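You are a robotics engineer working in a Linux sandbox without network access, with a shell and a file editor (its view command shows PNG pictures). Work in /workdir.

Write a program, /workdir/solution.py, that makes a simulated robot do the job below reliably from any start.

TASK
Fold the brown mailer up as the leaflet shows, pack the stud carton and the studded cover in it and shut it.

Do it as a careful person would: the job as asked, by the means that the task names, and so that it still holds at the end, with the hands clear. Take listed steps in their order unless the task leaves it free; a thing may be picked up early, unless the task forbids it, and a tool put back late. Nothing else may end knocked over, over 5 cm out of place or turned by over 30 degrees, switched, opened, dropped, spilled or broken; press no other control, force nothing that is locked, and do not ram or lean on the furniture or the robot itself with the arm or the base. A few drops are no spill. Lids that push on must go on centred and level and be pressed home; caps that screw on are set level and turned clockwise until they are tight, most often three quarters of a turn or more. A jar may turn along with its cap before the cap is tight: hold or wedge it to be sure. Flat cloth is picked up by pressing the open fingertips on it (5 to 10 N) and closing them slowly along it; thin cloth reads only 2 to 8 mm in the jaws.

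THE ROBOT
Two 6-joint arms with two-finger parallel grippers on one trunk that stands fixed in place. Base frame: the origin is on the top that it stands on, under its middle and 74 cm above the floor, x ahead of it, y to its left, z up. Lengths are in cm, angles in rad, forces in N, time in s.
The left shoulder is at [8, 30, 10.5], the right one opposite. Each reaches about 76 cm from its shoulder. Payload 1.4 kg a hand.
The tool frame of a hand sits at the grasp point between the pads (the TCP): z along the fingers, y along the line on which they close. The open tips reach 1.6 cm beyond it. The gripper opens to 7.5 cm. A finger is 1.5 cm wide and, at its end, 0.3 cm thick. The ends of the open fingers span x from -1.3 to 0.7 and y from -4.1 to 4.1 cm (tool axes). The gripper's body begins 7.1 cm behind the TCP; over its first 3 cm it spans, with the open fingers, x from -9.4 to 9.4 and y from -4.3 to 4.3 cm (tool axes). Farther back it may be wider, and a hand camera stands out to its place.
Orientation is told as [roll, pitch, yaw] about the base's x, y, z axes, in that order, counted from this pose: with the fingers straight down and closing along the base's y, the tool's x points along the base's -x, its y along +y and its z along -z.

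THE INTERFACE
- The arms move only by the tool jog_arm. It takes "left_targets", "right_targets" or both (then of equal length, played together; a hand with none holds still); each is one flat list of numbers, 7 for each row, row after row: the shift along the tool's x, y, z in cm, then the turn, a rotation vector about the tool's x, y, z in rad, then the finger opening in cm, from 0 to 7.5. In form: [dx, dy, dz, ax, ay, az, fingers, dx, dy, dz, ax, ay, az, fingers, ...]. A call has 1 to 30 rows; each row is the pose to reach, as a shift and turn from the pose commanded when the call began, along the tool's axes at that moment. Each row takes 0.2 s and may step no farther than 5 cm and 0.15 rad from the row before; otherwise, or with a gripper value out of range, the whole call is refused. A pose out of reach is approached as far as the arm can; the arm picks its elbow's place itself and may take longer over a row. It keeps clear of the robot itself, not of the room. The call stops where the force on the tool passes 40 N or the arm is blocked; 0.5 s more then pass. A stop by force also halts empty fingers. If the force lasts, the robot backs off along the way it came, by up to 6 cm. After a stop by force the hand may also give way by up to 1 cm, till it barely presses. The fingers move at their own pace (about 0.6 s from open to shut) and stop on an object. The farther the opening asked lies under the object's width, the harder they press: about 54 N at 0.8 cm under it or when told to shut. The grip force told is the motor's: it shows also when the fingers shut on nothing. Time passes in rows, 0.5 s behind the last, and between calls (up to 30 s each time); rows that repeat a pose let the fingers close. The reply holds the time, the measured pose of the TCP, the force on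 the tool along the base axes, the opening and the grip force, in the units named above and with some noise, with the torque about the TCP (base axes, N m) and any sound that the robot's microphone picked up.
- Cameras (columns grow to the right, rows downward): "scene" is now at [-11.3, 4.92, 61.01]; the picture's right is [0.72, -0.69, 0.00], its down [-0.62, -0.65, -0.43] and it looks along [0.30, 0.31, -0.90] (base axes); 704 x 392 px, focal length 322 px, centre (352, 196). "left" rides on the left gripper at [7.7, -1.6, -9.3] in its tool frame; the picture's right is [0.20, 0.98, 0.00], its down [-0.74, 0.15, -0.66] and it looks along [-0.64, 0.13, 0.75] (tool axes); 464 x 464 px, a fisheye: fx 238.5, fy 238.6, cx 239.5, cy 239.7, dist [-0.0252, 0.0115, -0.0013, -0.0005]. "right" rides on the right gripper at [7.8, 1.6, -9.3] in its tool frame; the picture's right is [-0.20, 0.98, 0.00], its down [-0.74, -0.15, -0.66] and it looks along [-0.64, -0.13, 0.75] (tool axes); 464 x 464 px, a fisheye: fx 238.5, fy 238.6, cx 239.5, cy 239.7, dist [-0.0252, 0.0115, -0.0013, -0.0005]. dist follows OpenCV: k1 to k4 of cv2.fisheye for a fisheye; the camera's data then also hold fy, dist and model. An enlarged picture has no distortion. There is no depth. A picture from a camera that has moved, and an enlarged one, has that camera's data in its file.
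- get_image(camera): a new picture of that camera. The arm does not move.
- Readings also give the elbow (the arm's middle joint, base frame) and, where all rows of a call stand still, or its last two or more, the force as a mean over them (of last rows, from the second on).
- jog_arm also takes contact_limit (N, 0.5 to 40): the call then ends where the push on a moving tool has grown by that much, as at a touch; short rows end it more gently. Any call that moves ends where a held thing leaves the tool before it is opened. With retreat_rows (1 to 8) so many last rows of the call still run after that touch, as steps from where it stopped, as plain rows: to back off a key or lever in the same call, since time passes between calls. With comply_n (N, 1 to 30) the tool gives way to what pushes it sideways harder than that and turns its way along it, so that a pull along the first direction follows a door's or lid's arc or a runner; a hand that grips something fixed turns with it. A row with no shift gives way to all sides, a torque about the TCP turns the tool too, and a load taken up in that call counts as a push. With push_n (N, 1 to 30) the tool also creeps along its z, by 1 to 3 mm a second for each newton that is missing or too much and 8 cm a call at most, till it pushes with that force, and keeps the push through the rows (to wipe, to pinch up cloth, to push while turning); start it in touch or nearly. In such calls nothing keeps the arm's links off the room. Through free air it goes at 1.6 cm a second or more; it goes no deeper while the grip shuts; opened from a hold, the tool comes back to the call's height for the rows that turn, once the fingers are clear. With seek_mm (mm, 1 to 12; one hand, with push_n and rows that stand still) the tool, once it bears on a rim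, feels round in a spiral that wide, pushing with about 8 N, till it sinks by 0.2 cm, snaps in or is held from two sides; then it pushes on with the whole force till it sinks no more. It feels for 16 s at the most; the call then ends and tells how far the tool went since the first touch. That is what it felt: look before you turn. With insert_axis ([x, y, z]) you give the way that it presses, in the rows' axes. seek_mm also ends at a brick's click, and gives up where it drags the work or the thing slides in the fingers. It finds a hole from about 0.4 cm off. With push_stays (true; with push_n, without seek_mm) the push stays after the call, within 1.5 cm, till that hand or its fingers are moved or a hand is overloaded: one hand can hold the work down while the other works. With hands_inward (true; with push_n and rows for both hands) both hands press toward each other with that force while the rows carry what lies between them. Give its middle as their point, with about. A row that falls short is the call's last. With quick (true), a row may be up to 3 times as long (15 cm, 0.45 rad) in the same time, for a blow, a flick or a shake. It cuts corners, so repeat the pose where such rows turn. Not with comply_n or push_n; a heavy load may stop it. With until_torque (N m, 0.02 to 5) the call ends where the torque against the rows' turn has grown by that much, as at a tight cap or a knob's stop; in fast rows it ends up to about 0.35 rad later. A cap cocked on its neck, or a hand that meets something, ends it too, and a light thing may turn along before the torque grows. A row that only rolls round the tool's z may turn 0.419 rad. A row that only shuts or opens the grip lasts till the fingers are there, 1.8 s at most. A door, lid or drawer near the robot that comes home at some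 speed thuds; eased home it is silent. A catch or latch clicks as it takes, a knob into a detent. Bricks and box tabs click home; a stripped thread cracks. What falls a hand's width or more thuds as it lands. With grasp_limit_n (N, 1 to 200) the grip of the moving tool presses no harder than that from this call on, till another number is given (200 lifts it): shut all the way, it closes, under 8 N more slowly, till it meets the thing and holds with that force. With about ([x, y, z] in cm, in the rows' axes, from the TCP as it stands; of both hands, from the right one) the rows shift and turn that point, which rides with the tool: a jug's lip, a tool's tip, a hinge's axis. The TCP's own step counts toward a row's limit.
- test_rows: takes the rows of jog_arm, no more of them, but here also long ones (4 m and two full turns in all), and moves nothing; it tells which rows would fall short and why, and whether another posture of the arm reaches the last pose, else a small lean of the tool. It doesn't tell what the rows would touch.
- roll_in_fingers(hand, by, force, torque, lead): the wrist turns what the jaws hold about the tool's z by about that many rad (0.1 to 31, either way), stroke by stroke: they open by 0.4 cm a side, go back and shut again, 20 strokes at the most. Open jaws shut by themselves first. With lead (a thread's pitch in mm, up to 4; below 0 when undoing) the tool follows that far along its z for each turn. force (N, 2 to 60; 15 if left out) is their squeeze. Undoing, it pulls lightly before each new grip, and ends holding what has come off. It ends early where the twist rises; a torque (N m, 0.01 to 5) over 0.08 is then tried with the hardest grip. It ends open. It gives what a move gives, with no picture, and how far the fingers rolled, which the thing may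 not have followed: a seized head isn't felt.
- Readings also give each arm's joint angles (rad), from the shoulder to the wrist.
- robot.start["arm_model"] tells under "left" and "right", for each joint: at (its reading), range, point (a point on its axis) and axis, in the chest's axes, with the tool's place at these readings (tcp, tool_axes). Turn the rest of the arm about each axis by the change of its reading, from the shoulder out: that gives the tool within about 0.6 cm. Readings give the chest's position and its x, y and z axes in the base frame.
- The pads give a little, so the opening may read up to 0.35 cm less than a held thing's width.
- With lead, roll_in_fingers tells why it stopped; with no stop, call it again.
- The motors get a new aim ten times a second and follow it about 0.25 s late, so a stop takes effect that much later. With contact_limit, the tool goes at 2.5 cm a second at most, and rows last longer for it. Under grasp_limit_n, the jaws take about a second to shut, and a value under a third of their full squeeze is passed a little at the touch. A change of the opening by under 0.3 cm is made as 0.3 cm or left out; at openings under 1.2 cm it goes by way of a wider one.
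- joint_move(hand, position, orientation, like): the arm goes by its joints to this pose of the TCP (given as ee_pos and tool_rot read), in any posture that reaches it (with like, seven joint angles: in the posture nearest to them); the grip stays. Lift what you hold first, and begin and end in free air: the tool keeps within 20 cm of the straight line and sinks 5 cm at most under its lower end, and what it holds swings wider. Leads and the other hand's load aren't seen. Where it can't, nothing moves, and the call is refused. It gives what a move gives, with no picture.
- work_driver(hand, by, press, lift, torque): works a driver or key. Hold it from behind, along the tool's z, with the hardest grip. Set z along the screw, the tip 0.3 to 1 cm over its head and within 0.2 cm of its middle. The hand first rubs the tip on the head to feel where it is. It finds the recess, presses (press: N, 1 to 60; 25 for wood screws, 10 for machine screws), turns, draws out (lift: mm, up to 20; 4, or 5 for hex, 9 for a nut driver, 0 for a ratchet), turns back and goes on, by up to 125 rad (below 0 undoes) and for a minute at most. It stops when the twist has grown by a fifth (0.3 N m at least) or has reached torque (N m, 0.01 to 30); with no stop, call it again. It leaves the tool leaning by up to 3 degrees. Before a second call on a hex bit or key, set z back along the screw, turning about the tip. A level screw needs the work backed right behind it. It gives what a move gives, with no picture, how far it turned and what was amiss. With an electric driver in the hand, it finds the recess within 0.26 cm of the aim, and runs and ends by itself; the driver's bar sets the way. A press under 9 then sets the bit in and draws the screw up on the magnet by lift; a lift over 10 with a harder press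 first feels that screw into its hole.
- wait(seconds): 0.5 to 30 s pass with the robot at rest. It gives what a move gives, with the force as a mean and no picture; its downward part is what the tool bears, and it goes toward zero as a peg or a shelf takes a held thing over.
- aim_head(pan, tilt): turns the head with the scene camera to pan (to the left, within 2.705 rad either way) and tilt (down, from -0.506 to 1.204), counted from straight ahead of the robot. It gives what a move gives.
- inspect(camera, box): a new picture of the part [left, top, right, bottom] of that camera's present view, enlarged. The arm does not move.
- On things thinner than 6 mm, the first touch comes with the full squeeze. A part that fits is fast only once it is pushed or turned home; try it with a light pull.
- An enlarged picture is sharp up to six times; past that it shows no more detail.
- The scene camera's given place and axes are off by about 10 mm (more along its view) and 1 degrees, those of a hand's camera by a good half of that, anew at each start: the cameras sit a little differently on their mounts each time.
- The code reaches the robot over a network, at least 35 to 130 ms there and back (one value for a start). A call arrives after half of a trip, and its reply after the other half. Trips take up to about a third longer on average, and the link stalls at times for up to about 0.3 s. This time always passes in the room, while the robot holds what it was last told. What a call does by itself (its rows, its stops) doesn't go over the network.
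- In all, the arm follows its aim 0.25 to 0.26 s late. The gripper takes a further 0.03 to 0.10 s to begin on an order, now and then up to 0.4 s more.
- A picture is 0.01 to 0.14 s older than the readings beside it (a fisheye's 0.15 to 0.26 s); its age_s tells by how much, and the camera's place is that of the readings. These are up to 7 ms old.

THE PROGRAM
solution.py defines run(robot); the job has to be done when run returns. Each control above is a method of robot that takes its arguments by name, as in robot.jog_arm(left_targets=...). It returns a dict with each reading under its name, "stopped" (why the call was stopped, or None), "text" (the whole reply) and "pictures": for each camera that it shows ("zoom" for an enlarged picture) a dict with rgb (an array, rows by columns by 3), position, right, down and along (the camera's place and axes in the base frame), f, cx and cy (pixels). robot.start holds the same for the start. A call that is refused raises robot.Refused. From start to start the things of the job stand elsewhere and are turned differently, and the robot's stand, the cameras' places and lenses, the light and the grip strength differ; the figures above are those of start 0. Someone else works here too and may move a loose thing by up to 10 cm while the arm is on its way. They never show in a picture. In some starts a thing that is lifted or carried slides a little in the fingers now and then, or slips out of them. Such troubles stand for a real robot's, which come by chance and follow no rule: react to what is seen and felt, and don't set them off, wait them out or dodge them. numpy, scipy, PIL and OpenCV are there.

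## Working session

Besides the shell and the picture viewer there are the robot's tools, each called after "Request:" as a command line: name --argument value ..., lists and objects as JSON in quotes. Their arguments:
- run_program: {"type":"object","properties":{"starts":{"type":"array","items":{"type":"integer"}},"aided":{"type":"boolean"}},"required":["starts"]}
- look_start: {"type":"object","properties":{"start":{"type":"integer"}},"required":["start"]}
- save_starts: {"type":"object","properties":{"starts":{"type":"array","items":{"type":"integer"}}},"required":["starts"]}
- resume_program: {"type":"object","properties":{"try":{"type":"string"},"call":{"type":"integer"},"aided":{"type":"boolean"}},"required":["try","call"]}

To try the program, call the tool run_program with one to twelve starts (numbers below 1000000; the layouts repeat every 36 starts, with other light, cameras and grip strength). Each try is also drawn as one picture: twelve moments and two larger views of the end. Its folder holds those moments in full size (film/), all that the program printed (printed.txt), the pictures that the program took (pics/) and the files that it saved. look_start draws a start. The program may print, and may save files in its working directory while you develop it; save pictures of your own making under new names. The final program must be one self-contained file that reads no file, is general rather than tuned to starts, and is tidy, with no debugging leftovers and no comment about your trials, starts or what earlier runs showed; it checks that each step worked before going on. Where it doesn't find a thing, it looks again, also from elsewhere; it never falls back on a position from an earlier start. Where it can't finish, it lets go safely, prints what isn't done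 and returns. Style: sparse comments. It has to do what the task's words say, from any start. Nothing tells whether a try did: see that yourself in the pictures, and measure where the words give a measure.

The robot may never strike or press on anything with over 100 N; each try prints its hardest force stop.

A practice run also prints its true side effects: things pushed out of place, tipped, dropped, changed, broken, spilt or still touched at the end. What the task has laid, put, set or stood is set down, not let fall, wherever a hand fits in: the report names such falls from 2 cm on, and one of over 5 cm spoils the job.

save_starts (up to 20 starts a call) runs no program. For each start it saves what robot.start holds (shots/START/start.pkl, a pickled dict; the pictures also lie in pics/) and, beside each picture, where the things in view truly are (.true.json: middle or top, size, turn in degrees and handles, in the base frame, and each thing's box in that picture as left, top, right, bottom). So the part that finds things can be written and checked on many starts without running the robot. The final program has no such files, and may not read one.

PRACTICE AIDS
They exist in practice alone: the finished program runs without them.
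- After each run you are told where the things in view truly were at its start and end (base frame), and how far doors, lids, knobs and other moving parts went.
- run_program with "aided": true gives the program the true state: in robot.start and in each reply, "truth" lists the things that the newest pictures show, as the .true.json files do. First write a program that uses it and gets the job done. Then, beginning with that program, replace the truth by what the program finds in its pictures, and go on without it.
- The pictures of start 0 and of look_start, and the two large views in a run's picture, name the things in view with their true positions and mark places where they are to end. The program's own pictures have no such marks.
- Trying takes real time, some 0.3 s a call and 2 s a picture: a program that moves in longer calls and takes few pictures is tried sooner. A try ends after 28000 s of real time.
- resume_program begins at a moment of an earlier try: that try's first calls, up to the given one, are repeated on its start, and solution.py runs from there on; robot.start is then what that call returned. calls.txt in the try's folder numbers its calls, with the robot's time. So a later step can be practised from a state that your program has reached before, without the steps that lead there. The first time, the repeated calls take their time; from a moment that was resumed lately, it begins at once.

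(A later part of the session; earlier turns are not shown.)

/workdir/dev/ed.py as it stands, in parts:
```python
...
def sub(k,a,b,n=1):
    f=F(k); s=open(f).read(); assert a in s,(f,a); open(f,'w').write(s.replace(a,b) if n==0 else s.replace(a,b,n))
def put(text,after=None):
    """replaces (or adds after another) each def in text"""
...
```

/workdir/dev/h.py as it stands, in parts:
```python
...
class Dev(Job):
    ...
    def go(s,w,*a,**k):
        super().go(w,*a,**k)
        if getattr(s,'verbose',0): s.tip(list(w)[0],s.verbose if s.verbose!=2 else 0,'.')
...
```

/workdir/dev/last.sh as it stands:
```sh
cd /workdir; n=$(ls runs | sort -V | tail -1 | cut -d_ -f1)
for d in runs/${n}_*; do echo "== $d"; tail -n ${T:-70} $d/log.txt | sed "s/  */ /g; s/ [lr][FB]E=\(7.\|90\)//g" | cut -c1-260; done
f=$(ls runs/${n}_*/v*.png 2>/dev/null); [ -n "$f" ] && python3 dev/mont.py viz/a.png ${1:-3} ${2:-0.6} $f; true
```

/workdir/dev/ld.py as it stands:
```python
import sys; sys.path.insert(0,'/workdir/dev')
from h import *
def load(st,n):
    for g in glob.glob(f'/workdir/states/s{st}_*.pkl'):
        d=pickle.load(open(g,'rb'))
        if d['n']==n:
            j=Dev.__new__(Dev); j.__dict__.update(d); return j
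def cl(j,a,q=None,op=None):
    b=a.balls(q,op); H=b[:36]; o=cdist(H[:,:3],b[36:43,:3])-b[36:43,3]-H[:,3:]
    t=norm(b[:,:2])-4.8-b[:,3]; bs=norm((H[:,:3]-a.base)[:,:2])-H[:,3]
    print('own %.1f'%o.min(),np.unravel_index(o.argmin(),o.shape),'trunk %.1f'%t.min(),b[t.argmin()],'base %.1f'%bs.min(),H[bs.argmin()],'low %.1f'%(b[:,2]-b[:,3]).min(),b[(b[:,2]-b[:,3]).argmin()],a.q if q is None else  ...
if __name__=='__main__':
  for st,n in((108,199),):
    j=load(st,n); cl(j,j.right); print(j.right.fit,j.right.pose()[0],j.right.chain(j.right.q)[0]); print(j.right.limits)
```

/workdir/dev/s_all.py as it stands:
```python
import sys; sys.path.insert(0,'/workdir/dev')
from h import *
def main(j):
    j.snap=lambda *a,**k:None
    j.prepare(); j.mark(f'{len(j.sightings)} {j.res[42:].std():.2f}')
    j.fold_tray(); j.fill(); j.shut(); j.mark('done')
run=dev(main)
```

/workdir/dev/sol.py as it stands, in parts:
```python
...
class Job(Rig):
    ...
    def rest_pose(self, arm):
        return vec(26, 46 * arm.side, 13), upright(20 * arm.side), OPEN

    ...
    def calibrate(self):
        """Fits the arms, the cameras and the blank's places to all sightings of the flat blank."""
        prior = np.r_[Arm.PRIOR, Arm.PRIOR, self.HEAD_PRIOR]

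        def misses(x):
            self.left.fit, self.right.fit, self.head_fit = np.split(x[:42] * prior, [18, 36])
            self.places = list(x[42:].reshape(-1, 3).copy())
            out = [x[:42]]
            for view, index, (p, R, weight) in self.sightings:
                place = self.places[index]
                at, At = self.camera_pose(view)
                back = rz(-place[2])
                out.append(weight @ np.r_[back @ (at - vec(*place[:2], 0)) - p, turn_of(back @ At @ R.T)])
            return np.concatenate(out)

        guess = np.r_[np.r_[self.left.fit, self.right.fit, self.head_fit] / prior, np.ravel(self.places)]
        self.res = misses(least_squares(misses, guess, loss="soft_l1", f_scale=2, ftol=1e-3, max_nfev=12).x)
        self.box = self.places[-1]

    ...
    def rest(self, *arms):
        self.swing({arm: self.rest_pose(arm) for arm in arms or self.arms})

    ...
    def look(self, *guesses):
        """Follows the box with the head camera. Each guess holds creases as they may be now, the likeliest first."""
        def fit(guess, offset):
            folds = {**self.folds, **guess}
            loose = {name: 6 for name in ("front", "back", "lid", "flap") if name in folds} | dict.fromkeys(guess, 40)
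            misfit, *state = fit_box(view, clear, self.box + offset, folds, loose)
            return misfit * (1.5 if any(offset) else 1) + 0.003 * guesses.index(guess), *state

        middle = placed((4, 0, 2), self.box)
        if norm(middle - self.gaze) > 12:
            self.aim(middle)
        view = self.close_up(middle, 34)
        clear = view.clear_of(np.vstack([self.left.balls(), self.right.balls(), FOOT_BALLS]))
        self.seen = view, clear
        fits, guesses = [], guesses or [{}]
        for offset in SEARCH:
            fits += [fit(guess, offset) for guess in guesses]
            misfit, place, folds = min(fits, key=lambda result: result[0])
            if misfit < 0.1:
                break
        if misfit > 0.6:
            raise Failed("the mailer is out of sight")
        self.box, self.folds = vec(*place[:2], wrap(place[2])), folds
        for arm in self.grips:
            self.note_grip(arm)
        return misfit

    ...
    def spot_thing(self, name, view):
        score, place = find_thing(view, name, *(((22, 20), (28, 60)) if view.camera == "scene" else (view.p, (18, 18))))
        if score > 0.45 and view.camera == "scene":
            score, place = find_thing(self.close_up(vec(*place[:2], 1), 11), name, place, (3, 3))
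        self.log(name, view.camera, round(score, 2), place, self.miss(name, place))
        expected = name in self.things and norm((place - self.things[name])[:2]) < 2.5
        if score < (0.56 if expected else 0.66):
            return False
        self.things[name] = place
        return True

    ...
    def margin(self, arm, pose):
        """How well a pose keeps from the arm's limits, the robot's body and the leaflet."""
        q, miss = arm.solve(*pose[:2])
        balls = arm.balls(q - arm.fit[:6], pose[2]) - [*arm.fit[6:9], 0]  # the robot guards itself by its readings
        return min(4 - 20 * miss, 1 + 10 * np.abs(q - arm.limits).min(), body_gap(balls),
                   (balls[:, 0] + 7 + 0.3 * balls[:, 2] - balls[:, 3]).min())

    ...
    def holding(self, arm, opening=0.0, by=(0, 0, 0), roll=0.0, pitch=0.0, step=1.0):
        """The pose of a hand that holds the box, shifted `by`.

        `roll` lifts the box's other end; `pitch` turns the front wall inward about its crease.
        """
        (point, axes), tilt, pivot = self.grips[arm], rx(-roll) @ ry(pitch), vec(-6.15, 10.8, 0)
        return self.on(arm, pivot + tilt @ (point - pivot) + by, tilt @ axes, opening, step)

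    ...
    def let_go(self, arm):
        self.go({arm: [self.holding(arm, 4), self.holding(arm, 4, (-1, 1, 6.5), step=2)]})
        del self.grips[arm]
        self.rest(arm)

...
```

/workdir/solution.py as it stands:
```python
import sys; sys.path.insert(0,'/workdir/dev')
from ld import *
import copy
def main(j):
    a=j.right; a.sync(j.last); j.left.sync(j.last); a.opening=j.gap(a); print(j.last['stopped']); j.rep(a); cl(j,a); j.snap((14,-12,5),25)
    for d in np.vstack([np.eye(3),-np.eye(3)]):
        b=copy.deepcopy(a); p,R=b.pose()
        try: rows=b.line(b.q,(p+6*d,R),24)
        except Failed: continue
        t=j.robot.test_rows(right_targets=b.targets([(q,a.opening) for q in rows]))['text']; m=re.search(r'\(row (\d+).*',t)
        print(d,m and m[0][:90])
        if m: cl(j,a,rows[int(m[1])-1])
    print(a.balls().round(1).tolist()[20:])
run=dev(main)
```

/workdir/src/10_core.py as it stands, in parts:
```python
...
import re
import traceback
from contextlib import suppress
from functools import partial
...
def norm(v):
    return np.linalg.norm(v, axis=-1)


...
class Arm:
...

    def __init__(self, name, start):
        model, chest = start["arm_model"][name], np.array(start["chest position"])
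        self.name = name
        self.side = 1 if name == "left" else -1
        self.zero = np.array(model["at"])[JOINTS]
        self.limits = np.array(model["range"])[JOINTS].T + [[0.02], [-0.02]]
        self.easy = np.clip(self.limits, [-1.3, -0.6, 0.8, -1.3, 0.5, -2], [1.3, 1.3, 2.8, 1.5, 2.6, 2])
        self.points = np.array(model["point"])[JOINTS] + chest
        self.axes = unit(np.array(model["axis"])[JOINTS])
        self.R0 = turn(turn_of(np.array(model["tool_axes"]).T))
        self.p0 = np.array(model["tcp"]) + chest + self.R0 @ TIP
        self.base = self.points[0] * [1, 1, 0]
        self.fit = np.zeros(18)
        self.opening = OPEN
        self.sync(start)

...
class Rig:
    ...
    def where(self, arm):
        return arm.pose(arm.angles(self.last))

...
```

```bash
cd /workdir; cat src/50_fold.py src/60_lid.py src/70_run.py
```

```text
    def clasp(self, arm, name, point, heading, folds, opening=0.0, step=1.0, flip=1):
        """The pose with the jaws on both faces of a panel, one pad against its outer face."""
        R, t = panel_frames((0, 0, 0), folds)[name]
        along = vec(cos(heading), sin(heading), 0)
        axes = R @ np.c_[flip * np.cross(UP, along), flip * UP, along]
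        return self.on(arm, R @ vec(*point, THICK / 2) + t, axes, opening, step, -flip)

    def raise_front(self, hand):
        """Tips the blank over the table's edge to get hold of the front wall, and stands that wall up."""
        def wall(angle, opening=0.0, shift=(0, 0, 0), step=1.0):
            p, *rest = self.clasp(hand, "front", (-8.6, 6.5), -30, {"front": angle}, opening, step)
            return p + rz(self.box[2]) @ shift, *rest

        def flap(z, step=2.5):
            return self.on(helper, (27, 1, z), upright(50, 45, 145), 0, step)

        helper = self.other(hand)
        self.square_blank(vec(*between(self.table[0], {34: (25.2, 0.7, 12), 42: (29.7, -1, 3), 48: (33, -1, 0)})))
        dip = np.interp(self.table[0] - self.box[0], (9, 18), (4, 2.8)) * (1 - self.folds.get("front", 0) / 45)
        self.mark("square")
        self.approach({helper: flap(4), hand: wall(66, OPEN, (-5.9, 0, 1.6))})
        self.go({hand: [wall(66, OPEN, (-5.9, 0, -1.55))], helper: [flap(1)]})
        self.go({helper: [flap(-dip, 0.3)]})
        self.show("tipped")
        self.go({hand: [wall(50, OPEN, (-1.7, 0, -1.1), 0.6), wall(42, OPEN, (-0.7, 0, -1), 0.5)]})
        self.tip(hand, -1, "in")
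        self.go({hand: [wall(42, 3, (-0.7, 0, -1), 0.5), wall(42, 1.8, (-0.7, 0, -0.7), 0.5)]}, hold=1)
        self.go({hand: [wall(42, 0, (-0.7, 0, 0), 0.5)], helper: [flap(0, 0.6), flap(5)]}, hold=2)
        self.tip(hand, 0, "gripped")
        self.check_grip(hand)
        self.rest(helper)
        way = [wall(angle) for angle in (55, 70, 85)]
        self.box = FRONT_PLACE
        self.go({hand: way + [wall(angle) for angle in (100, 115, 130, 140)]})
        self.call("wait", seconds=6)
        self.tip(hand, 0, "over")
        self.go({hand: [wall(120), wall(100), wall(80, shift=(0, 0, -1))]})
        self.note_grip(hand)
        self.folds["front"] = 70
        self.let_go(hand)

    def crease_front(self, hand):
        """Bends the front wall far over, so that it springs back upright."""
        self.bring(hand, FRONT_PLACE)
        self.box = FRONT_PLACE
        self.go({hand: [self.holding(hand, by=0.2 * UP, pitch=pitch) for pitch in (15, 30, 45, 58)]})
        self.call("wait", seconds=6)
        self.tip(hand, 0, "over")
        self.go({hand: [self.holding(hand, pitch=pitch) for pitch in (35, 15, 0)]})
        self.check_grip(hand)

    def raise_back(self, hand):
        """Lifts one side of the blank to get hold of a back ear, and creases the back wall by that ear."""
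        def wall(angle, bend, z, opening=0.0, out=0.0, step=1.0):
            p, *rest = self.clasp(hand, ear, (9.3, 14.2), -114, {"back": angle, ear: bend}, opening, step, flip=-1)
            return p + rz(self.box[2]) @ vec(0.4 * out, out, z), *rest

        ear, holder = ("back ear", 1), self.other(hand)
        self.bring(holder, vec(27, -9.5, 8))
        self.approach({hand: wall(0, 42, 2, opening=6, out=7)})
        self.go({holder: [self.holding(holder, by=0.6 * UP, roll=9, step=0.3)], hand: [wall(0, 38, -1.2, opening=6, out=7)]})
        self.tip(hand, 1, "lifted")
        self.go({hand: [wall(0, 38, -1.2, opening=6, step=0.6)]})
        self.tip(hand, 1, "forked")
        self.go({holder: [self.holding(holder, step=0.3)], hand: [wall(0, 38, 0, opening=4, step=0.3)]})
        self.go({hand: [wall(0, 38, 0.3, step=0.3)]}, hold=3)
        self.tip(hand, 0, "gripped")
        self.check_grip(hand, holder)
        self.go({hand: [wall(35, 30, 1.5)]})
        self.show("35")
        self.folds["back"] = 35
        self.let_go(holder)
        for key in [(65, 22, 2.3), (90, 0, 2.6), (115, -24, 1.6), (132, -24, 0.5), (148, -22, 0.3)]:
            self.go({hand: [wall(*key)]})
            self.tip(hand, 0, key)
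            self.check_grip(hand)
        self.call("wait", seconds=6)
        self.go({hand: [wall(130, -24, 0.3), wall(112, -24, 0.5), wall(98, -22, 0.8)]})
        self.go({hand: [self.shifted(hand, 0, 4)]})
        self.folds["back"] = 82
        self.leave(hand, (2, 4, 4))

    def fold_ears(self, hand):
        sweeps = {("back ear", 8.6): {-35: (45, 37, 84), 60: (48, 40, 82), 145: (53, 47, 100)},
                  ("front ear", -8.6): {-35: (-7, 35, 142), 60: (11, 38, 140), 145: (20, 38, 112)}}
        self.bring(self.other(hand), vec(27, -7, -8) if hand is self.left else vec(28.5, 2, 15))
        for (kind, x), postures in sweeps.items():
            def at(angle, up=0.0, step=1.0):
                R, t = panel_frames((0, 0, 0), {**self.folds, (kind, 1): angle})[kind, 1]
                return self.on(hand, R @ vec(x, 14.7, -0.5) + t + up * vec(0, 0.7, 1),
                               upright(*between(angle, postures)), 0, step)

            self.approach({hand: at(-35, 4)})
            short = self.trace(hand, [at(angle) for angle in (-35, 0, 25, 45, 65, 85)], 1.2)
            self.tip(hand, 0, f"{kind} mid {norm(short):.1f}")
            self.go({hand: [at(angle) for angle in (110, 125, 140, 155)]})
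            self.call("wait", seconds=5)
            self.tip(hand, 0, kind)
            self.go({hand: [at(110), at(85), at(60, 1), at(60, 5, 2)]})
            self.check_grip(*self.grips)
            self.folds[kind, hand.side] = 76
        self.rest(hand)

    def beside(self, hand, y, z, lean, opening=0.0, step=1.0):
        """The pose with the outer fingertip at this height beside the box, the jaws across the side wall."""
        return self.on(hand, (-0.8, y, z), rx(-lean) @ ry(-np.interp(y, (11, 21), (36, 12))) @ DOWN, opening, step, 1)

    def raise_side(self, hand):
        """Tilts the box to get a finger under a side wall, and stands that wall up."""
        holder, at = self.other(hand), partial(self.beside, hand)
        self.bring(holder, SIDE_PLACE * [1, hand.side, hand.side])
        self.approach({hand: at(26, 3.5, 48)})
        self.go({holder: [self.holding(holder, roll=11, step=0.3)]})
        self.go({hand: [at(24.5, 1.2, 48), at(21.2, 1.2, 48)]})
        self.go({hand: [at(19.8, 4.4, 48)], holder: [self.holding(holder, pitch=-8, step=0.3)]})
        self.tip(hand, 1, "under")
        self.check_grip(holder)
        self.go({hand: [at(19.3, 5, 50, 3.3)]})
        self.trace(hand, [at(17.3, 4.7, 52, 6), at(14, 4.9, 52, 6), at(11.3, 4.6, 52, 6)], 1)
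        self.tip(hand, 1, "up")
        self.call("wait", seconds=3)
        self.go({hand: [at(23, 5, 52, 6)], holder: [self.holding(holder)]})
        self.folds.update({("outer", hand.side): 50, ("top", hand.side): 25})
        self.rest(hand)

    def back_ear(self, hand, back, bend=93, opening=0.0, up=0.0, step=1.0):
        """The pose that holds a back ear from above, with the back wall and the ear at these angles."""
        R, t = panel_frames((0, 0, 0), {"back": back, ("back ear", 1): bend})["back ear", 1]
        axes = ry(90 - back) @ rz(bend - 90) @ upright(0, 50, 180)
        return self.on(hand, R @ vec(9 + up, 13.6 + 0.3 * up, THICK / 2) + t, axes, opening, step)

    def right_back(self, hand):
        """Changes over to a back ear and holds the sagging back wall upright by it, for the side wall to close."""
        self.let_go(hand)
        self.look({("outer", -hand.side): 90, ("top", -hand.side): 50, ("inner", -hand.side): 20})
        ear = partial(self.back_ear, hand, self.folds["back"])
        self.swing({hand: ear(80, 4, 7)})
        self.go({hand: [ear(80, 4), ear(80, step=0.4)]}, hold=2)
        self.check_grip(hand)
        self.go({hand: [ear(), self.back_ear(hand, 86)]})
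        self.tip(hand, 0, "ear")
        self.note_grip(hand)

    def roll_side(self, hand):
        """One finger holds the outer wall upright, the other rolls the inner wall over, and both press it home."""
        helper, at = self.other(hand), partial(self.beside, hand)
        self.bring(helper, SIDE_PLACE * [1, hand.side, hand.side])
        self.approach({hand: at(24, 3.3, 52, 3.3)})
        self.clicks = 0
        self.trace(hand, [at(18.5, 3.3, 52, 3.3), at(14.5, 4.1, 52, 6), at(12.5, 4.6, 52, 6), at(11.3, 4.6, 52, 6)], 1)
        self.tip(hand, 1, "up")
        self.go({hand: [at(11, 4.5, 33, 5.7, 0.5)]})
        self.tip(hand, 1, "caged")
        if not self.locked:
            self.right_back(helper)
        self.go({hand: [at(11.1, 4.5, 14, 5.6, 0.5), at(11.1, 3.3, 4, 4.7, 0.5)]})
        self.tip(hand, 1, "backed")
        if not self.locked:
            self.go({helper: [self.back_ear(helper, 89.5)]})
        for _ in range(4):  # a fresh crease jams the tabs on the floor
            self.go({hand: [at(11.1, 2.2, 0, 3.5, 0.3)]})
            self.call("wait", seconds=4)
            self.tip(hand, 1, "low")
            self.go({hand: [at(11.1, 1.4, 0, 2.3, 0.3), at(10.5, 1.5, 0, 0, 0.3)]}, hold=4)
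            self.call("wait", seconds=3)
            self.tip(hand, 1, "squeezed")
            if self.gap(hand) < 1.15:
                break
            self.go({hand: [at(11.1, 2.2, 0, 3.5, 0.5), at(11.1, 3.3, 4, 5.6, 0.5)]})
        if not 0.6 < self.gap(hand) < 1.3:
            raise Lost("the inner wall was not caught")
        self.grips[hand] = vec(-0.8, 10.5, 3.8), upright(0, 36, 180)
        self.seat_tabs(hand)
        self.locked.add(hand)
        self.folds.update({(kind, hand.side): 90 for kind in ("outer", "top", "inner", "front ear", "back ear")}, back=89)
        self.go({hand: [self.holding(hand)]}, hold=2)
        self.let_go(helper)

    def seat_tabs(self, hand):
        """Slides the lightly shut jaws down the doubled wall till its tabs click into the floor."""
        helper, light = self.other(hand), 0.8
        for back in (89.5, 89.5, 87, 87, 84, 92, 95, 89.5, 89.5):
            self.go({hand: [self.shifted(hand, 0, 1.3), self.holding(hand, 1.3, step=0.5)]}, hold=1)
            if self.clicks:
                return
            if not self.locked:
                self.go({helper: [self.back_ear(helper, back)]})
            self.go({hand: [self.holding(hand, light)]}, hold=3)
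            squeeze = self.last[hand.name + "_finger_force"]
            self.tip(hand, 0, f"light {light:.2f} {squeeze}")
            self.go({hand: [self.holding(hand, light, (-0.7, 0.3, -4.2), step=0.25)]}, hold=2)
            self.tip(hand, 0, f"slid {self.clicks}")
            self.go({hand: [self.holding(hand, light, -2.2 * UP)]})
            light += np.clip((squeeze - 9) / 100, -0.1, 0.1)
        if not self.clicks:
            raise Failed("the tabs did not click home")

    def fold_flap(self, hand):
        """Takes the upright flap by its end and turns it forward."""
        def at(angle, opening=0.0, y=6.8, step=1.0):
            R, t = panel_frames((0, 0, 0), {**self.folds, "flap": angle})["flap"]
            return self.on(hand, R @ vec(27.3, y, THICK / 2) + t, ry(-angle) @ upright(-90, 90, 90), opening, step)

        self.bring(self.other(hand), LID_PLACE * [1, hand.side, hand.side])
        begin = self.folds.get("flap", 0)
        self.approach({hand: at(begin, 6, 13)})
        self.go({hand: [at(begin, 6), at(begin, step=0.6)]}, hold=2)
        self.tip(hand, 0, "clasped")
        self.check_grip(hand)
        self.trace(hand, [at(angle) for angle in (25, 50, 75, 95, 112) if angle > begin], 1.5)
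        self.call("wait", seconds=5)
        self.tip(hand, 0, "turned"); self.snap(half=18)
        self.go({hand: [at(95), at(75), at(70, 3.5), at(70, 3.5, 14, 2)]})
        self.folds["flap"] = 65
        self.rest(hand)

    def fold_wing(self, hand):
        """Sweeps a wing forward with one finger and pinches it against the lid, so that it springs back square."""
        def at(angle, opening, out=0.0, step=1.0):
            folds = {**self.folds, "lid": lid + max(0, 10 * sin(1.7 * angle)), ("wing", 1): angle}
            R, t = panel_frames((0, 0, 0), folds)["wing", 1]
            axes = ry(-lid) @ rz(np.interp(angle, (45, 110), (25, 0))) @ upright(-90, 83, 90)
            return self.on(hand, R @ vec(17.8, 13.7 + out, -0.15) + t, axes, opening, step, -1)

        def pinch(y, opening, behind=0.0, step=0.4):
            R, t = panel_frames((0, 0, 0), self.folds)["lid"]
            return self.on(hand, R @ vec(18.1, y, -behind) + t, ry(-lid) @ upright(-96, 89, 84), opening, step, 1)

        self.bring(self.other(hand), LID_PLACE * [1, hand.side, hand.side])
        lid = self.folds["lid"]
        self.approach({hand: at(-28, 2, 4)})
        self.go({hand: [at(angle, np.clip(2 + angle / 20, 2, 6)) for angle in np.linspace(-28, 110, 8)]})
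        self.tip(hand, -1, "poked")
        self.trace(hand, [at(110, 5), at(130, 3.7, step=0.5), pinch(6.3, 2.9), pinch(4.2, 2.65)], 1.5)
        self.call("wait", seconds=6)
        self.tip(hand, 1, f"pinched {self.last[hand.name + '_finger_force']}")
        self.go({hand: [pinch(y, OPEN, 0.7, 1.5) for y in (7, 13)]})
        self.folds["wing", hand.side] = 90
        self.rest(hand)

    def shut_lid(self, hand):
        """Pinches the flap toward the lid, and turns both down until the flap is behind the front wall."""
        def pinch(lid, flap, press=0.0):
            frames = panel_frames((0, 0, 0), {**self.folds, "lid": lid, "flap": flap})
            a, b = (frames[name][0] @ vec(x, 1, 0) + frames[name][1] for name, x in (("lid", 20.3), ("flap", 28)))
            axes = ry(-bearing((a - b)[::2])) @ upright(-90, 44, 90)
            return self.on(hand, (a + b) / 2 - press * UP, axes, norm(a - b), 0.6)

        def astride(lid, behind, below, opening, step=1.0):
            R, t = panel_frames((0, 0, 0), {**self.folds, "lid": lid})["lid"]
            return self.on(hand, R @ vec(24.26, 1, 0) + t + (behind, 0, -below), upright(-90, 44, 90), opening, step, 1)

        self.lay(self.other(hand), LID_PLACE, 3)
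        begin = self.folds["lid"]
        self.approach({hand: astride(begin, 1.4, -4.7, 5.3)})
        self.go({hand: [astride(begin, 1.4, 1, 5.3)]})
        seating = [pinch(begin + lid, flap) for lid, flap in ((0, 108), (3, 120), (6, 130), (9, 130), (12, 130))]
        short = self.trace(hand, seating, vec(1.5, 1.5, 3))
        self.tip(hand, 1, f"seated {short}")
        if short[2] < -1.2:
            self.go({hand: [astride(begin + 5, 1.4, 1, 5.3), astride(begin + 5, 1.4, -5, 5.3)]})
            raise Failed("the flap does not give way")
        self.trace(hand, [pinch(lid, 130, 0.3 * (lid < 40)) for lid in np.linspace(begin + 19, 73, 7)], vec(2, 2, 2.5),
                   lead=hand.pose()[0] - seating[-1][0])
        self.tip(hand, 1, "down")
        self.go({hand: [pinch(76, 100), astride(82, 4.3, 0.5, 6.5, 0.7), astride(90, 4.3, 0.4, 6.5, TOUCH)]})
        self.call("wait", seconds=4)
        self.tip(hand, 1, "pressed")
        self.go({hand: [self.shifted(hand, 2 * UP), astride(25, 0, -6, 7, 2)]})
        self.rest(hand)

    def press_lid(self, hand):
        def at(z, step=1.5):
            return self.on(hand, (-3.8, 0, z), upright(-40, 15, 140), 0, step)

        self.approach({hand: at(11.5)})
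        self.go({hand: [at(8), at(4.9, TOUCH)]})
        self.call("wait", seconds=5)
        self.tip(hand, 0, "home")
        height = self.where(hand)[0][2]
        self.go({hand: [at(11.5)]})
        self.rest(hand)
        if height > 6.6:
            raise Failed("the lid does not go down")

    def stand_back(self):
        """Opens the jaws and backs both hands away, one that holds the box last."""
        for arm in sorted(self.arms, key=lambda arm: arm in self.grips):
            if arm in self.grips:
                with suppress(Failed):
                    self.go({arm: [self.holding(arm, step=0.3)]})
                    self.let_go(arm)
            self.grips.pop(arm, None)
            for back, up in ((6, 1), (0, 5), (4, 0)):
                (p, R), opening = self.where(arm), max(self.gap(arm) + 1, 3)
                if norm(p - self.rest_pose(arm)[0]) > 3:
                    with suppress(Failed):
                        self.go({arm: [(p, R, opening), (p - back * R[:, 2] + up * UP, R, opening)]}, grasp_limit_n=200)
                    with suppress(Failed):
                        self.rest(arm)

    def persist(self, what, step, subject, creases=None, slack=0):
        self.unfinished = what
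        if not any(self.attempt(step, subject, creases or {}, slack) for _ in range(4)):
            raise Failed("it did not work in four attempts")

    def attempt(self, step, subject, creases, slack):
        """Does a step, and tells whether the head camera then sees the creases within `slack` of these angles."""
        self.mark("begin " + self.unfinished)
        guesses = [{name: angle + share * (self.folds.get(name, 0) - angle) for name, angle in creases.items()}
                   for share in ((0, 0.5, 1) if creases else (0,))]
        try:
            step(subject)
        except Failed:
            self.log("FAILED", traceback.format_exc()[-400:])
            self.stand_back()
            self.look(*reversed(guesses))
            return False
        self.look(*guesses)
        return all(self.folds[name] > angle - slack for name, angle in creases.items())

    def prepare(self):
        """Measures the robot and the table, clears the work area and lays the blank square in it."""
        self.rest()
        self.locate_blank()
        self.persist("measuring the arms", self.measure, 5)
        for name in THINGS:
            self.persist(f"finding the {name}", self.locate_thing, name)
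        self.persist("feeling for the table's edges", self.feel_table, max(place[1] for place in self.things.values()))
        self.mark(f"table {self.table}")
        for name in sorted(THINGS, key=lambda name: -self.things[name][1]):
            self.persist(f"moving the {name} aside", self.park, name)
        self.persist("laying the mailer square", self.square_blank, WORK_PLACE)
        self.persist("measuring the arms", self.measure, 7)

    def fold_tray(self):
        self.persist("raising the front wall", self.raise_front, self.right, {"front": 72}, 22)
        self.persist("creasing the front wall", self.crease_front, self.right)
        self.persist("raising the back wall", self.raise_back, self.left, {"back": 80}, 14)
        for hand in (self.right, self.left):
            self.persist(f"folding the {hand.name} ears", self.fold_ears, hand, {("back ear", hand.side): 80}, 17)
        for hand in (self.left, self.right):
            walls = {("outer", hand.side): 50, ("top", hand.side): 25}
            self.persist(f"raising the {hand.name} side wall", self.raise_side, hand, walls, 28)
        for hand in (self.right, self.left):
            walls = {(kind, hand.side): 90 for kind in ("outer", "top", "inner")}
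            self.persist(f"rolling the {hand.name} side wall", self.roll_side, hand, walls, 30)

    def fill(self):
        for name in THINGS:
            self.persist(f"packing the {name}", self.pack, name)

    def shut(self):
        self.folds["lid"] = 0
        self.persist("folding the right wing", self.fold_wing, self.right, {("wing", -1): 90}, 20)
        self.persist("folding the tuck flap", self.fold_flap, self.left, {"flap": 63}, 18)
        self.persist("folding the left wing", self.fold_wing, self.left, {("wing", 1): 90}, 20)
        self.persist("tucking the lid in", self.shut_lid, self.left, {"lid": 86, "flap": 93}, 14)
        self.persist("pressing the lid home", self.press_lid, self.left, {"lid": 91}, 10)


def run(robot):
    job = Job(robot)
    try:
        job.prepare()
        job.fold_tray()
        job.fill()
        job.shut()
        print("The mailer is folded, packed and shut.")
    except (Failed, robot.Refused) as failure:
        print(f"Not done: {job.unfinished} and all that follows ({failure}).")
        with suppress(Failed, robot.Refused):
            job.stand_back()
```

```bash
cd /workdir; cat dev/ed.py; cat dev/sm.sh; cat dev/st.py; cat dev/lg.sh; cat dev/v.sh
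```

```text
import re,glob
def F(k): return glob.glob(f'/workdir/src/{k}*.py')[0] if k[0].isdigit() else '/workdir/'+k
def sub(k,a,b,n=1):
    f=F(k); s=open(f).read(); assert a in s,(f,a); open(f,'w').write(s.replace(a,b) if n==0 else s.replace(a,b,n))
def put(text,after=None):
    """replaces (or adds after another) each def in text"""
    ind=re.match(r' *',text.lstrip('\n'))[0]
    for part in re.split(rf'\n+(?={ind}def )','\n'+text.strip('\n'))[1:]:
        name=re.search(r'def (\w+)',part)[1]
        for nm in (name,after):
            hit=[(f,m) for f in sorted(glob.glob('/workdir/src/*.py')) for m in [re.search(rf'^{ind}def {nm}\(.*\n(\n*{ind} +.*\n)*',open(f).read(),re.M)] if m]
            if hit:
                f,m=hit[0]; s=m.string
                open(f,'w').write(s[:m.start()]+part+'\n'+s[m.end():] if nm==name else s[:m.end()]+'\n'*(1 if ind else 2)+part+'\n'+s[m.end():]); break
        else: raise Exception(name)
        after=name
def drop(name,ind='    '):
    for f in glob.glob('/workdir/src/*.py'):
        s=open(f).read(); m=re.search(rf'\n+{ind}def {name}\(.*\n(\n*{ind} +.*\n)*',s)
        if m: open(f,'w').write(s[:m.start()]+'\n'+s[m.end():]); return
    raise Exception(name)
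# summary of attempts per run
for d in /workdir/runs/$1_*; do echo -n "${d##*start}: "; grep -a 'MARK begin\|^sol\.\|Error' $d/log.txt | sed 's/ t=.*//; s/MARK begin //; s/\(rais\|fold\|roll\|pack\|mov\|find\|measur\|feel\|lay\|creas\|tuck\|press\)ing \(the\|for the\)/\1/; s/ wall//; s/ side//; s/^sol\.[A-Za-z]*: /!/' | awk '{n=$1; k=$0; sub(/^\[[0-9]+\] /,"",k); if (k ~ /^!/) {printf "%s %s; ", (shown? "":last), k; shown=1} else {if (k==pk) {printf "%s AGAIN%s; ", (shown? "":last), n; shown=1} else shown=0; pk=k; last=$0}} END {print ""}' | cut -c1-${2:-700}; done
# st.py RUNGLOB "step regex" keys [tags regex]
import sys,re,glob
for d in sorted(glob.glob(f'/workdir/runs/{sys.argv[1]}*')):
    on=False; keys=sys.argv[3].split(','); tags=sys.argv[4] if len(sys.argv)>4 else '.'
    for l in open(d+'/log.txt',errors='ignore'):
        l=re.sub(r' +',' ',l).replace('[ ','[').replace(' ]',']').strip()
        n=re.match(r'\[(\d+)\] (.*)',l)
        if 'MARK begin' in l: on=bool(re.search(sys.argv[2],l))
        if not on: continue
        A=' '.join(f'{k}={m[1]}' for k in keys for m in [re.search(rf'\b{k}=(\S+)',l)] if m)
        if 'box' in keys and (m:=re.search(r'box (\[.*?\])( tilt \d+)?',l)): A+=' '+m[1]+(m[2] or '')
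        if 'MARK begin' in l: print('==',d.split('start')[-1],n[1],A)
        elif l.startswith('sol.'): print('  !',l.split(': ',1)[1][:90])
        elif n and ' tip ' in l and re.search(tags,n[2].split(' tip')[0]):
            t=[float(x) for x in re.search(r'tip \[(.*?)\]',l)[1].split()]
            print('  ',n[2].split(' tip')[0],'%.1f %.1f %.1f'%tuple(t),*( [re.search(r'F\[.*?\]',l)[0].replace(' ','')] if 'F' in keys else []),'op',re.search(r' op (\S+)',l)[1],A)
        elif n and 'LOOK' in l and re.search(tags,'LOOK'): print('  ',re.search(r'LOOK.*?\]',l)[0],A)
# lg.sh run from count
sed -n "/^\[$2\]/,\$p" /workdir/runs/$1/log.txt | grep -a '^ *\[\|^sol' | grep -av '^\[[0-9]*\]     \[\|MARK begin\|(65\|(90\|(115\|(132\|Traceback' | sed 's/  */ /g; s/moved \[[^]]*\]//; s/\[ /[/g' | head -$3 | cut -c1-${4:-175}
T=${T:-140} bash /workdir/dev/last.sh ${1:-4} ${2:-0.4} | sed 's/ moved \[[^]]*\]//; s/ [lr]OW=90//g; s/ [lr]IW=\(99\|10[01]\)//g; s/ [lr][FB]E=8.//g; s/\[ /[/g' | grep -av 'Traceback\|h.py"\|try: f(j)\|\^\^' | cut -c1-190
```

```bash
cd /workdir; cat > /tmp/e.py <<'EOF'
import sys; sys.path.insert(0,'/workdir/dev')
from ed import *
put('''
    def stand_back(self):
        """Opens the jaws and backs both hands away, one that holds the box last."""
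        for arm in sorted(self.arms, key=lambda arm: arm in self.grips):
            if arm in self.grips:
                with suppress(Failed):
                    self.go({arm: [self.holding(arm, step=0.3)]})
                    self.let_go(arm)
            self.grips.pop(arm, None)
            for back, up in ((6, 1), (3, 0.5), (0, 5), (4, 0)):
                (p, R), opening = self.where(arm), min(max(self.gap(arm) + 1, 3), OPEN)
                retreat = p - back * R[:, 2] + up * UP, R, opening
                if norm(p - self.rest_pose(arm)[0]) > 3 and self.margin(arm, retreat) > min(0, self.margin(arm, (p, R, opening))):
                    with suppress(Failed):
                        self.go({arm: [(p, R, opening), retreat]}, grasp_limit_n=200)
                    with suppress(Failed):
                        self.rest(arm)
''')
EOF
python /tmp/e.py; cat > dev/build.py <<'EOF'
"""src/*.py -> a tidy solution (argv[1], default /workdir/solution.py)"""
import ast, glob, re, sys
src = ''.join(open(f).read() for f in sorted(glob.glob('/workdir/src/*.py')))
DEV = {'log', 'show', 'rep', 'tip', 'snap', 'save', 'mark'}
tree = ast.parse(src); kill = set()
for n in ast.walk(tree):
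    if isinstance(n, ast.Expr) and isinstance(n.value, ast.Call) and isinstance(n.value.func, ast.Attribute) \
            and isinstance(n.value.func.value, ast.Name) and n.value.func.value.id == 'self' and n.value.func.attr in DEV:
        kill |= set(range(n.lineno, n.end_lineno + 1))
lines = [l for i, l in enumerate(src.split('\n'), 1) if i not in kill and not l.endswith('# dev')]
out = '\n'.join(lines)
out = out.replace('import traceback\n', '').replace('        self.seen = view, clear\n', '')
out = out.replace('self.res = ', '')
out = re.sub(r'\bdev_\w+ = ', '', out)
out = re.sub(r'\n{4,}', '\n\n\n', out)
t = ast.parse(out)
# lint: unused locals, attributes and functions
for f in ast.walk(t):
    if isinstance(f, ast.FunctionDef):
        st = {n.id for n in ast.walk(f) if isinstance(n, ast.Name) and isinstance(n.ctx, ast.Store)} | {a.arg for a in f.args.args}
        ld = {n.id for n in ast.walk(f) if isinstance(n, ast.Name) and isinstance(n.ctx, ast.Load)}
        un = {x for x in st - ld if x not in ('_', 'self')}
        if un: print('unused in', f.name, un)
        if f.name not in ('run', '__init__') and len(re.findall(rf'\b{f.name}\b', out)) < 2: print('unused def', f.name)
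for n in t.body:
    if isinstance(n, ast.Assign):
        for x in n.targets:
            if isinstance(x, ast.Name) and len(re.findall(rf'\b{x.id}\b', out)) < 2: print('unused const', x.id)
for w in ('tbox', 'self.miss', 'traceback', 'truth', 'self.res', 'open('):
    if re.search(rf'(?<![\w_]){re.escape(w)}(?!\w)', out): print('LEFT', w)
long = [i for i, l in enumerate(out.split('\n'), 1) if len(l) > 130]
if long: print('long lines', long)
open(sys.argv[1] if len(sys.argv) > 1 else '/workdir/solution.py', 'w').write(out.rstrip('\n') + '\n')
print(out.count('\n'), 'lines')
EOF
sed -i 's/short = self.trace(hand, \[at(angle) for angle in (-35/dev_short = self.trace(hand, [at(angle) for angle in (-35/; s/mid {norm(short):.1f}/mid {norm(dev_short):.1f}/' src/50_fold.py
python dev/build.py /tmp/sol_test.py; python -c "
import sys; sys.path.insert(0,'/tmp'); import sol_test"; cp dev/s_all.py solution.py; python -c "
import sys; sys.path.insert(0,'dev'); import h"
```

```text
1539 lines
```

Request:
run_program --starts '[109,112,115,118,121,124,127,130,133,136,139,142]' --aided true

```text
start 109: the program ran to its end; ended at 1200 s after 588 calls; force stops 0; side effects: none; picture: runs/093_start109/film.png
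truly, at the start (base frame, cm): brown mailer middle [22.3, -21.3, 0.2], turned 79.0 degrees; stud carton middle [30.4, 9.0, 1.0], turned -151.0 degrees; brown mailer inside top [21.9, -21.3, 0.3], turned 79.0 degrees; studded cover middle [22.8, 29.6, 0.9], turned 40.0 degrees; brown mailer front wall middle [31.3, -23.1, 0.2], turned to 0.0 degrees (shut 90.0, open 0.0); brown mailer left front ear middle [28.6, -36.1, 0.2], turned to -0.0 degrees (shut 90.0, open 0.0); brown mailer right front ear middle [33.7, -10.1, 0.2], turned to -0.0 degrees (shut 90.0, open 0.0); brown mailer left outer wall middle [19.6, -35.0, 0.2], turned to 0.0 degrees (shut 90.0, open 0.0); brown mailer left wall top middle [19.0, -38.3, 0.2], turned to 0.0 degrees (shut 90.0, open 0.0); brown mailer left inner wall middle [18.3, -41.6, 0.2], turned to 0.0 degrees (shut 90.0, open 0.0); brown mailer right outer wall middle [24.9, -7.7, 0.2], turned to 0.0 degrees (shut 90.0, open 0.0); brown mailer back wall middle [13.2, -19.6, 0.2], turned to -0.0 degrees (shut 90.0, open 0.0); brown mailer right wall top middle [25.6, -4.4, 0.2], turned to 0.0 degrees (shut 90.0, open 0.0); brown mailer right inner wall middle [26.2, -1.1, 0.2], turned to 0.0 degrees (shut 90.0, open 0.0); brown mailer right back ear middle [15.9, -6.6, 0.2], turned to 0.0 degrees (shut 90.0, open 0.0); brown mailer lid middle [4.4, -17.8, 0.2], turned to -0.0 degrees (shut 90.0, open 0.0)
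truly, at the end (base frame, cm): brown mailer middle [33.1, -5.2, 0.2], turned -87.0 degrees; studded cover middle [32.6, -1.4, 1.2], turned 4.0 degrees; brown mailer right wall top middle [33.7, -15.7, 6.3], turned to 79.5 degrees (shut 90.0, open 0.0); brown mailer right outer wall middle [33.7, -16.1, 3.2], turned to 89.6 degrees (shut 90.0, open 0.0); brown mailer right inner wall middle [33.7, -15.4, 3.4], turned to 99.7 degrees (shut 90.0, open 0.0); brown mailer tuck flap middle [26.7, -5.6, 12.2], turned to 52.0 degrees (shut 90.0, open 0.0); brown mailer lid middle [34.2, -5.2, 9.7], turned to 54.1 degrees (shut 90.0, open 0.0); brown mailer front wall middle [27.0, -5.6, 3.2], turned to 91.0 degrees (shut 90.0, open 0.0); brown mailer left wall top middle [32.5, 5.3, 6.3], turned to 82.3 degrees (shut 90.0, open 0.0); brown mailer left outer wall middle [32.5, 5.6, 3.2], turned to 89.6 degrees (shut 90.0, open 0.0); brown mailer left lid wing middle [32.3, 4.4, 7.9], turned to 91.6 degrees (shut 90.0, open 0.0); brown mailer left inner wall middle [32.5, 4.9, 3.3], turned to 97.0 degrees (shut 90.0, open 0.0)
truly, parts that move: brown mailer front wall turns from 90 (shut) to 0 (open) degrees: 0 at the start, -0.1 to 141.9 on the way, 91 at the end; brown mailer left front ear turns from 90 (shut) to 0 (open) degrees: -0 at the start, -11.8 to 144.9 on the way, 89.6 at the end; brown mailer right front ear turns from 90 (shut) to 0 (open) degrees: -0 at the start, -11.8 to 146.7 on the way, 89.6 at the end; brown mailer left outer wall turns from 90 (shut) to 0 (open) degrees: 0 at the start, -3 to 94.2 on the way, 89.6 at the end; brown mailer left wall top turns from 90 (shut) to 0 (open) degrees: 0 at the start, 0 to 99.5 on the way, 82.3 at the end;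 brown mailer left inner wall turns from 90 (shut) to 0 (open) degrees: 0 at the start, 0 to 104.5 on the way, 97 at the end; brown mailer right outer wall turns from 90 (shut) to 0 (open) degrees: 0 at the start, -0.1 to 93.2 on the way, 89.6 at the end; brown mailer back wall turns from 90 (shut) to 0 (open) degrees: -0 at the start, -1.4 to 137.9 on the way, 91.3 at the end

start 112: the program ran to its end; ended at 1143 s after 558 calls; force stops 0; side effects: none; picture: runs/093_start112/film.png
truly, at the start (base frame, cm): brown mailer middle [22.8, 8.7, 0.2], turned 63.0 degrees; stud carton middle [27.4, 37.9, 1.0], turned -33.0 degrees; brown mailer inside top [22.4, 8.9, 0.3], turned 63.0 degrees; studded cover middle [10.5, 47.9, 0.9], turned 165.0 degrees; brown mailer right inner wall middle [32.2, 27.0, 0.2], turned to 0.0 degrees (shut 90.0, open 0.0); brown mailer right wall top middle [30.7, 24.1, 0.2], turned to 0.0 degrees (shut 90.0, open 0.0); brown mailer right outer wall middle [29.1, 21.1, 0.2], turned to 0.0 degrees (shut 90.0, open 0.0); brown mailer right front ear middle [36.9, 16.3, 0.2], turned to -0.0 degrees (shut 90.0, open 0.0); brown mailer right back ear middle [20.7, 24.6, 0.2], turned to 0.0 degrees (shut 90.0, open 0.0); brown mailer front wall middle [31.0, 4.5, 0.2], turned to 0.0 degrees (shut 90.0, open 0.0); brown mailer left front ear middle [24.8, -7.2, 0.2], turned to -0.0 degrees (shut 90.0, open 0.0); brown mailer right lid wing middle [11.9, 27.7, 0.2], turned to 0.0 degrees (shut 90.0, open 0.0); brown mailer back wall middle [14.6, 12.9, 0.2], turned to -0.0 degrees (shut 90.0, open 0.0); brown mailer left inner wall middle [13.4, -9.7, 0.2], turned to 0.0 degrees (shut 90.0, open 0.0); brown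 mailer left wall top middle [14.9, -6.7, 0.2], turned to 0.0 degrees (shut 90.0, open 0.0); brown mailer left outer wall middle [16.5, -3.7, 0.2], turned to 0.0 degrees (shut 90.0, open 0.0)
truly, at the end (base frame, cm): brown mailer middle [27.2, -7.4, 0.2], turned -90.0 degrees; studded cover middle [27.9, -3.0, 1.2], turned 1.0 degrees; brown mailer right wall top middle [27.2, -17.9, 6.3], turned to 80.0 degrees (shut 90.0, open 0.0); brown mailer right outer wall middle [27.2, -18.2, 3.2], turned to 89.6 degrees (shut 90.0, open 0.0); brown mailer right inner wall middle [27.2, -17.5, 3.4], turned to 99.2 degrees (shut 90.0, open 0.0); brown mailer right lid wing middle [27.2, -17.1, 3.8], turned to 89.1 degrees (shut 90.0, open 0.0); brown mailer lid middle [27.2, -7.4, 6.0], turned to 91.0 degrees (shut 90.0, open 0.0); brown mailer tuck flap middle [21.3, -7.4, 3.1], turned to 88.6 degrees (shut 90.0, open 0.0); brown mailer front wall middle [21.0, -7.4, 3.2], turned to 89.2 degrees (shut 90.0, open 0.0); brown mailer back wall middle [33.2, -7.4, 3.2], turned to 91.2 degrees (shut 90.0, open 0.0); brown mailer left wall top middle [27.1, 3.1, 6.3], turned to 81.2 degrees (shut 90.0, open 0.0); brown mailer left outer wall middle [27.1, 3.5, 3.2], turned to 89.6 degrees (shut 90.0, open 0.0); brown mailer left inner wall middle [27.1, 2.7, 3.4], turned to 98.1 degrees (shut 90.0, open 0.0)
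truly, parts that move: brown mailer right inner wall turns from 90 (shut) to 0 (open) degrees: 0 at the start, 0 to 109.3 on the way, 99.2 at the end; brown mailer right wall top turns from 90 (shut) to 0 (open) degrees: 0 at the start, 0 to 98.7 on the way, 80 at the end; brown mailer right outer wall turns from 90 (shut) to 0 (open) degrees: 0 at the start, -0.1 to 93.7 on the way, 89.6 at the end; brown mailer right front ear turns from 90 (shut) to 0 (open) degrees: -0 at the start, -12 to 150.9 on the way, 89.5 at the end; brown mailer right back ear turns from 90 (shut) to 0 (open) degrees: 0 at the start, -1.1 to 140.6 on the way, 89.6 at the end; brown mailer front wall turns from 90 (shut) to 0 (open) degrees: 0 at the start, -0.6 to 141.9 on the way, 89.2 at the end; brown mailer left front ear turns from 90 (shut) to 0 (open) degrees: -0 at the start, -12 to 151.1 on the way, 89.5 at the end; brown mailer right lid wing turns from 90 (shut) to 0 (open) degrees: 0 at the start, 0 to 152.2 on the way, 89.1 at the end

start 115: the program ran to its end; ended at 227 s after 139 calls; force stops 0; side effects: none; picture: runs/093_start115/film.png
truly, at the start (base frame, cm): brown mailer middle [24.2, -25.1, 0.2], turned 126.0 degrees; stud carton middle [21.5, 24.7, 1.0], turned -105.0 degrees; brown mailer inside top [23.9, -25.3, 0.3], turned 126.0 degrees; studded cover middle [9.8, 10.5, 0.9], turned 144.0 degrees; brown mailer left front ear middle [39.3, -30.6, 0.2], turned to -0.0 degrees (shut 90.0, open 0.0); brown mailer left outer wall middle [32.3, -36.4, 0.2], turned to 0.0 degrees (shut 90.0, open 0.0); brown mailer left wall top middle [34.2, -39.2, 0.2], turned to 0.0 degrees (shut 90.0, open 0.0); brown mailer front wall middle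 [31.7, -19.8, 0.2], turned to 0.0 degrees (shut 90.0, open 0.0); brown mailer left inner wall middle [36.2, -41.9, 0.2], turned to 0.0 degrees (shut 90.0, open 0.0); brown mailer left back ear middle [24.5, -41.1, 0.2], turned to 0.0 degrees (shut 90.0, open 0.0); brown mailer back wall middle [16.7, -30.5, 0.2], turned to -0.0 degrees (shut 90.0, open 0.0); brown mailer right front ear middle [23.9, -9.1, 0.2], turned to -0.0 degrees (shut 90.0, open 0.0); brown mailer right outer wall middle [16.1, -13.8, 0.2], turned to 0.0 degrees (shut 90.0, open 0.0); brown mailer left lid wing middle [16.2, -45.5, 0.2], turned to 0.0 degrees (shut 90.0, open 0.0); brown mailer lid middle [9.3, -35.7, 0.2], turned to -0.0 degrees (shut 90.0, open 0.0); brown mailer right wall top middle [14.1, -11.0, 0.2], turned to 0.0 degrees (shut 90.0, open 0.0)
truly, at the end (base frame, cm): brown mailer middle [24.2, -25.1, 0.2], turned 126.0 degrees; stud carton middle [30.2, 37.3, 1.0], turned -105.0 degrees; brown mailer inside top [23.9, -25.3, 0.3], turned 126.0 degrees; studded cover middle [21.3, 36.7, 0.9], turned -105.0 degrees; brown mailer left back ear middle [24.5, -41.1, 0.2], turned to 0.0 degrees (shut 90.0, open 0.0); brown mailer left lid wing middle [16.2, -45.5, 0.2], turned to 0.0 degrees (shut 90.0, open 0.0); brown mailer left wall top middle [34.2, -39.2, 0.2], turned to 0.0 degrees (shut 90.0, open 0.0); brown mailer left inner wall middle [36.2, -41.9, 0.2], turned to 0.0 degrees (shut 90.0, open 0.0); brown mailer left outer wall middle [32.3, -36.4, 0.2], turned to 0.0 degrees (shut 90.0, open 0.0); brown mailer back wall middle [16.7, -30.5, 0.2], turned to -0.0 degrees (shut 90.0, open 0.0); brown mailer lid middle [9.3, -35.7, 0.2], turned to -0.0 degrees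 (shut 90.0, open 0.0); brown mailer left front ear middle [39.3, -30.6, 0.2], turned to -0.0 degrees (shut 90.0, open 0.0); brown mailer tuck flap middle [2.3, -40.8, 0.2], turned to -0.0 degrees (shut 90.0, open 0.0); brown mailer front wall middle [31.7, -19.8, 0.2], turned to 0.0 degrees (shut 90.0, open 0.0); brown mailer right lid wing middle [2.3, -26.0, 0.2], turned to 0.0 degrees (shut 90.0, open 0.0); brown mailer right back ear middle [9.1, -19.6, 0.2], turned to 0.0 degrees (shut 90.0, open 0.0)
truly, parts that move: brown mailer left front ear turns from 90 (shut) to 0 (open) degrees: -0 at the start, -0 to -0 on the way, -0 at the end; brown mailer left outer wall turns from 90 (shut) to 0 (open) degrees: 0 at the start, 0 to 0 on the way, 0 at the end; brown mailer left wall top turns from 90 (shut) to 0 (open) degrees: 0 at the start, 0 to 0 on the way, 0 at the end; brown mailer front wall turns from 90 (shut) to 0 (open) degrees: 0 at the start, 0 to 0 on the way, 0 at the end; brown mailer left inner wall turns from 90 (shut) to 0 (open) degrees: 0 at the start, 0 to 0 on the way, 0 at the end; brown mailer left back ear turns from 90 (shut) to 0 (open) degrees: 0 at the start, 0 to 0 on the way, 0 at the end; brown mailer back wall turns from 90 (shut) to 0 (open) degrees: -0 at the start, -0 to -0 on the way, -0 at the end; brown mailer right front ear turns from 90 (shut) to 0 (open) degrees: -0 at the start, -0 to -0 on the way, -0 at the end

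start 118: the program ran to its end; ended at 1117 s after 537 calls; force stops 0; side effects: none; picture: runs/093_start118/film.png
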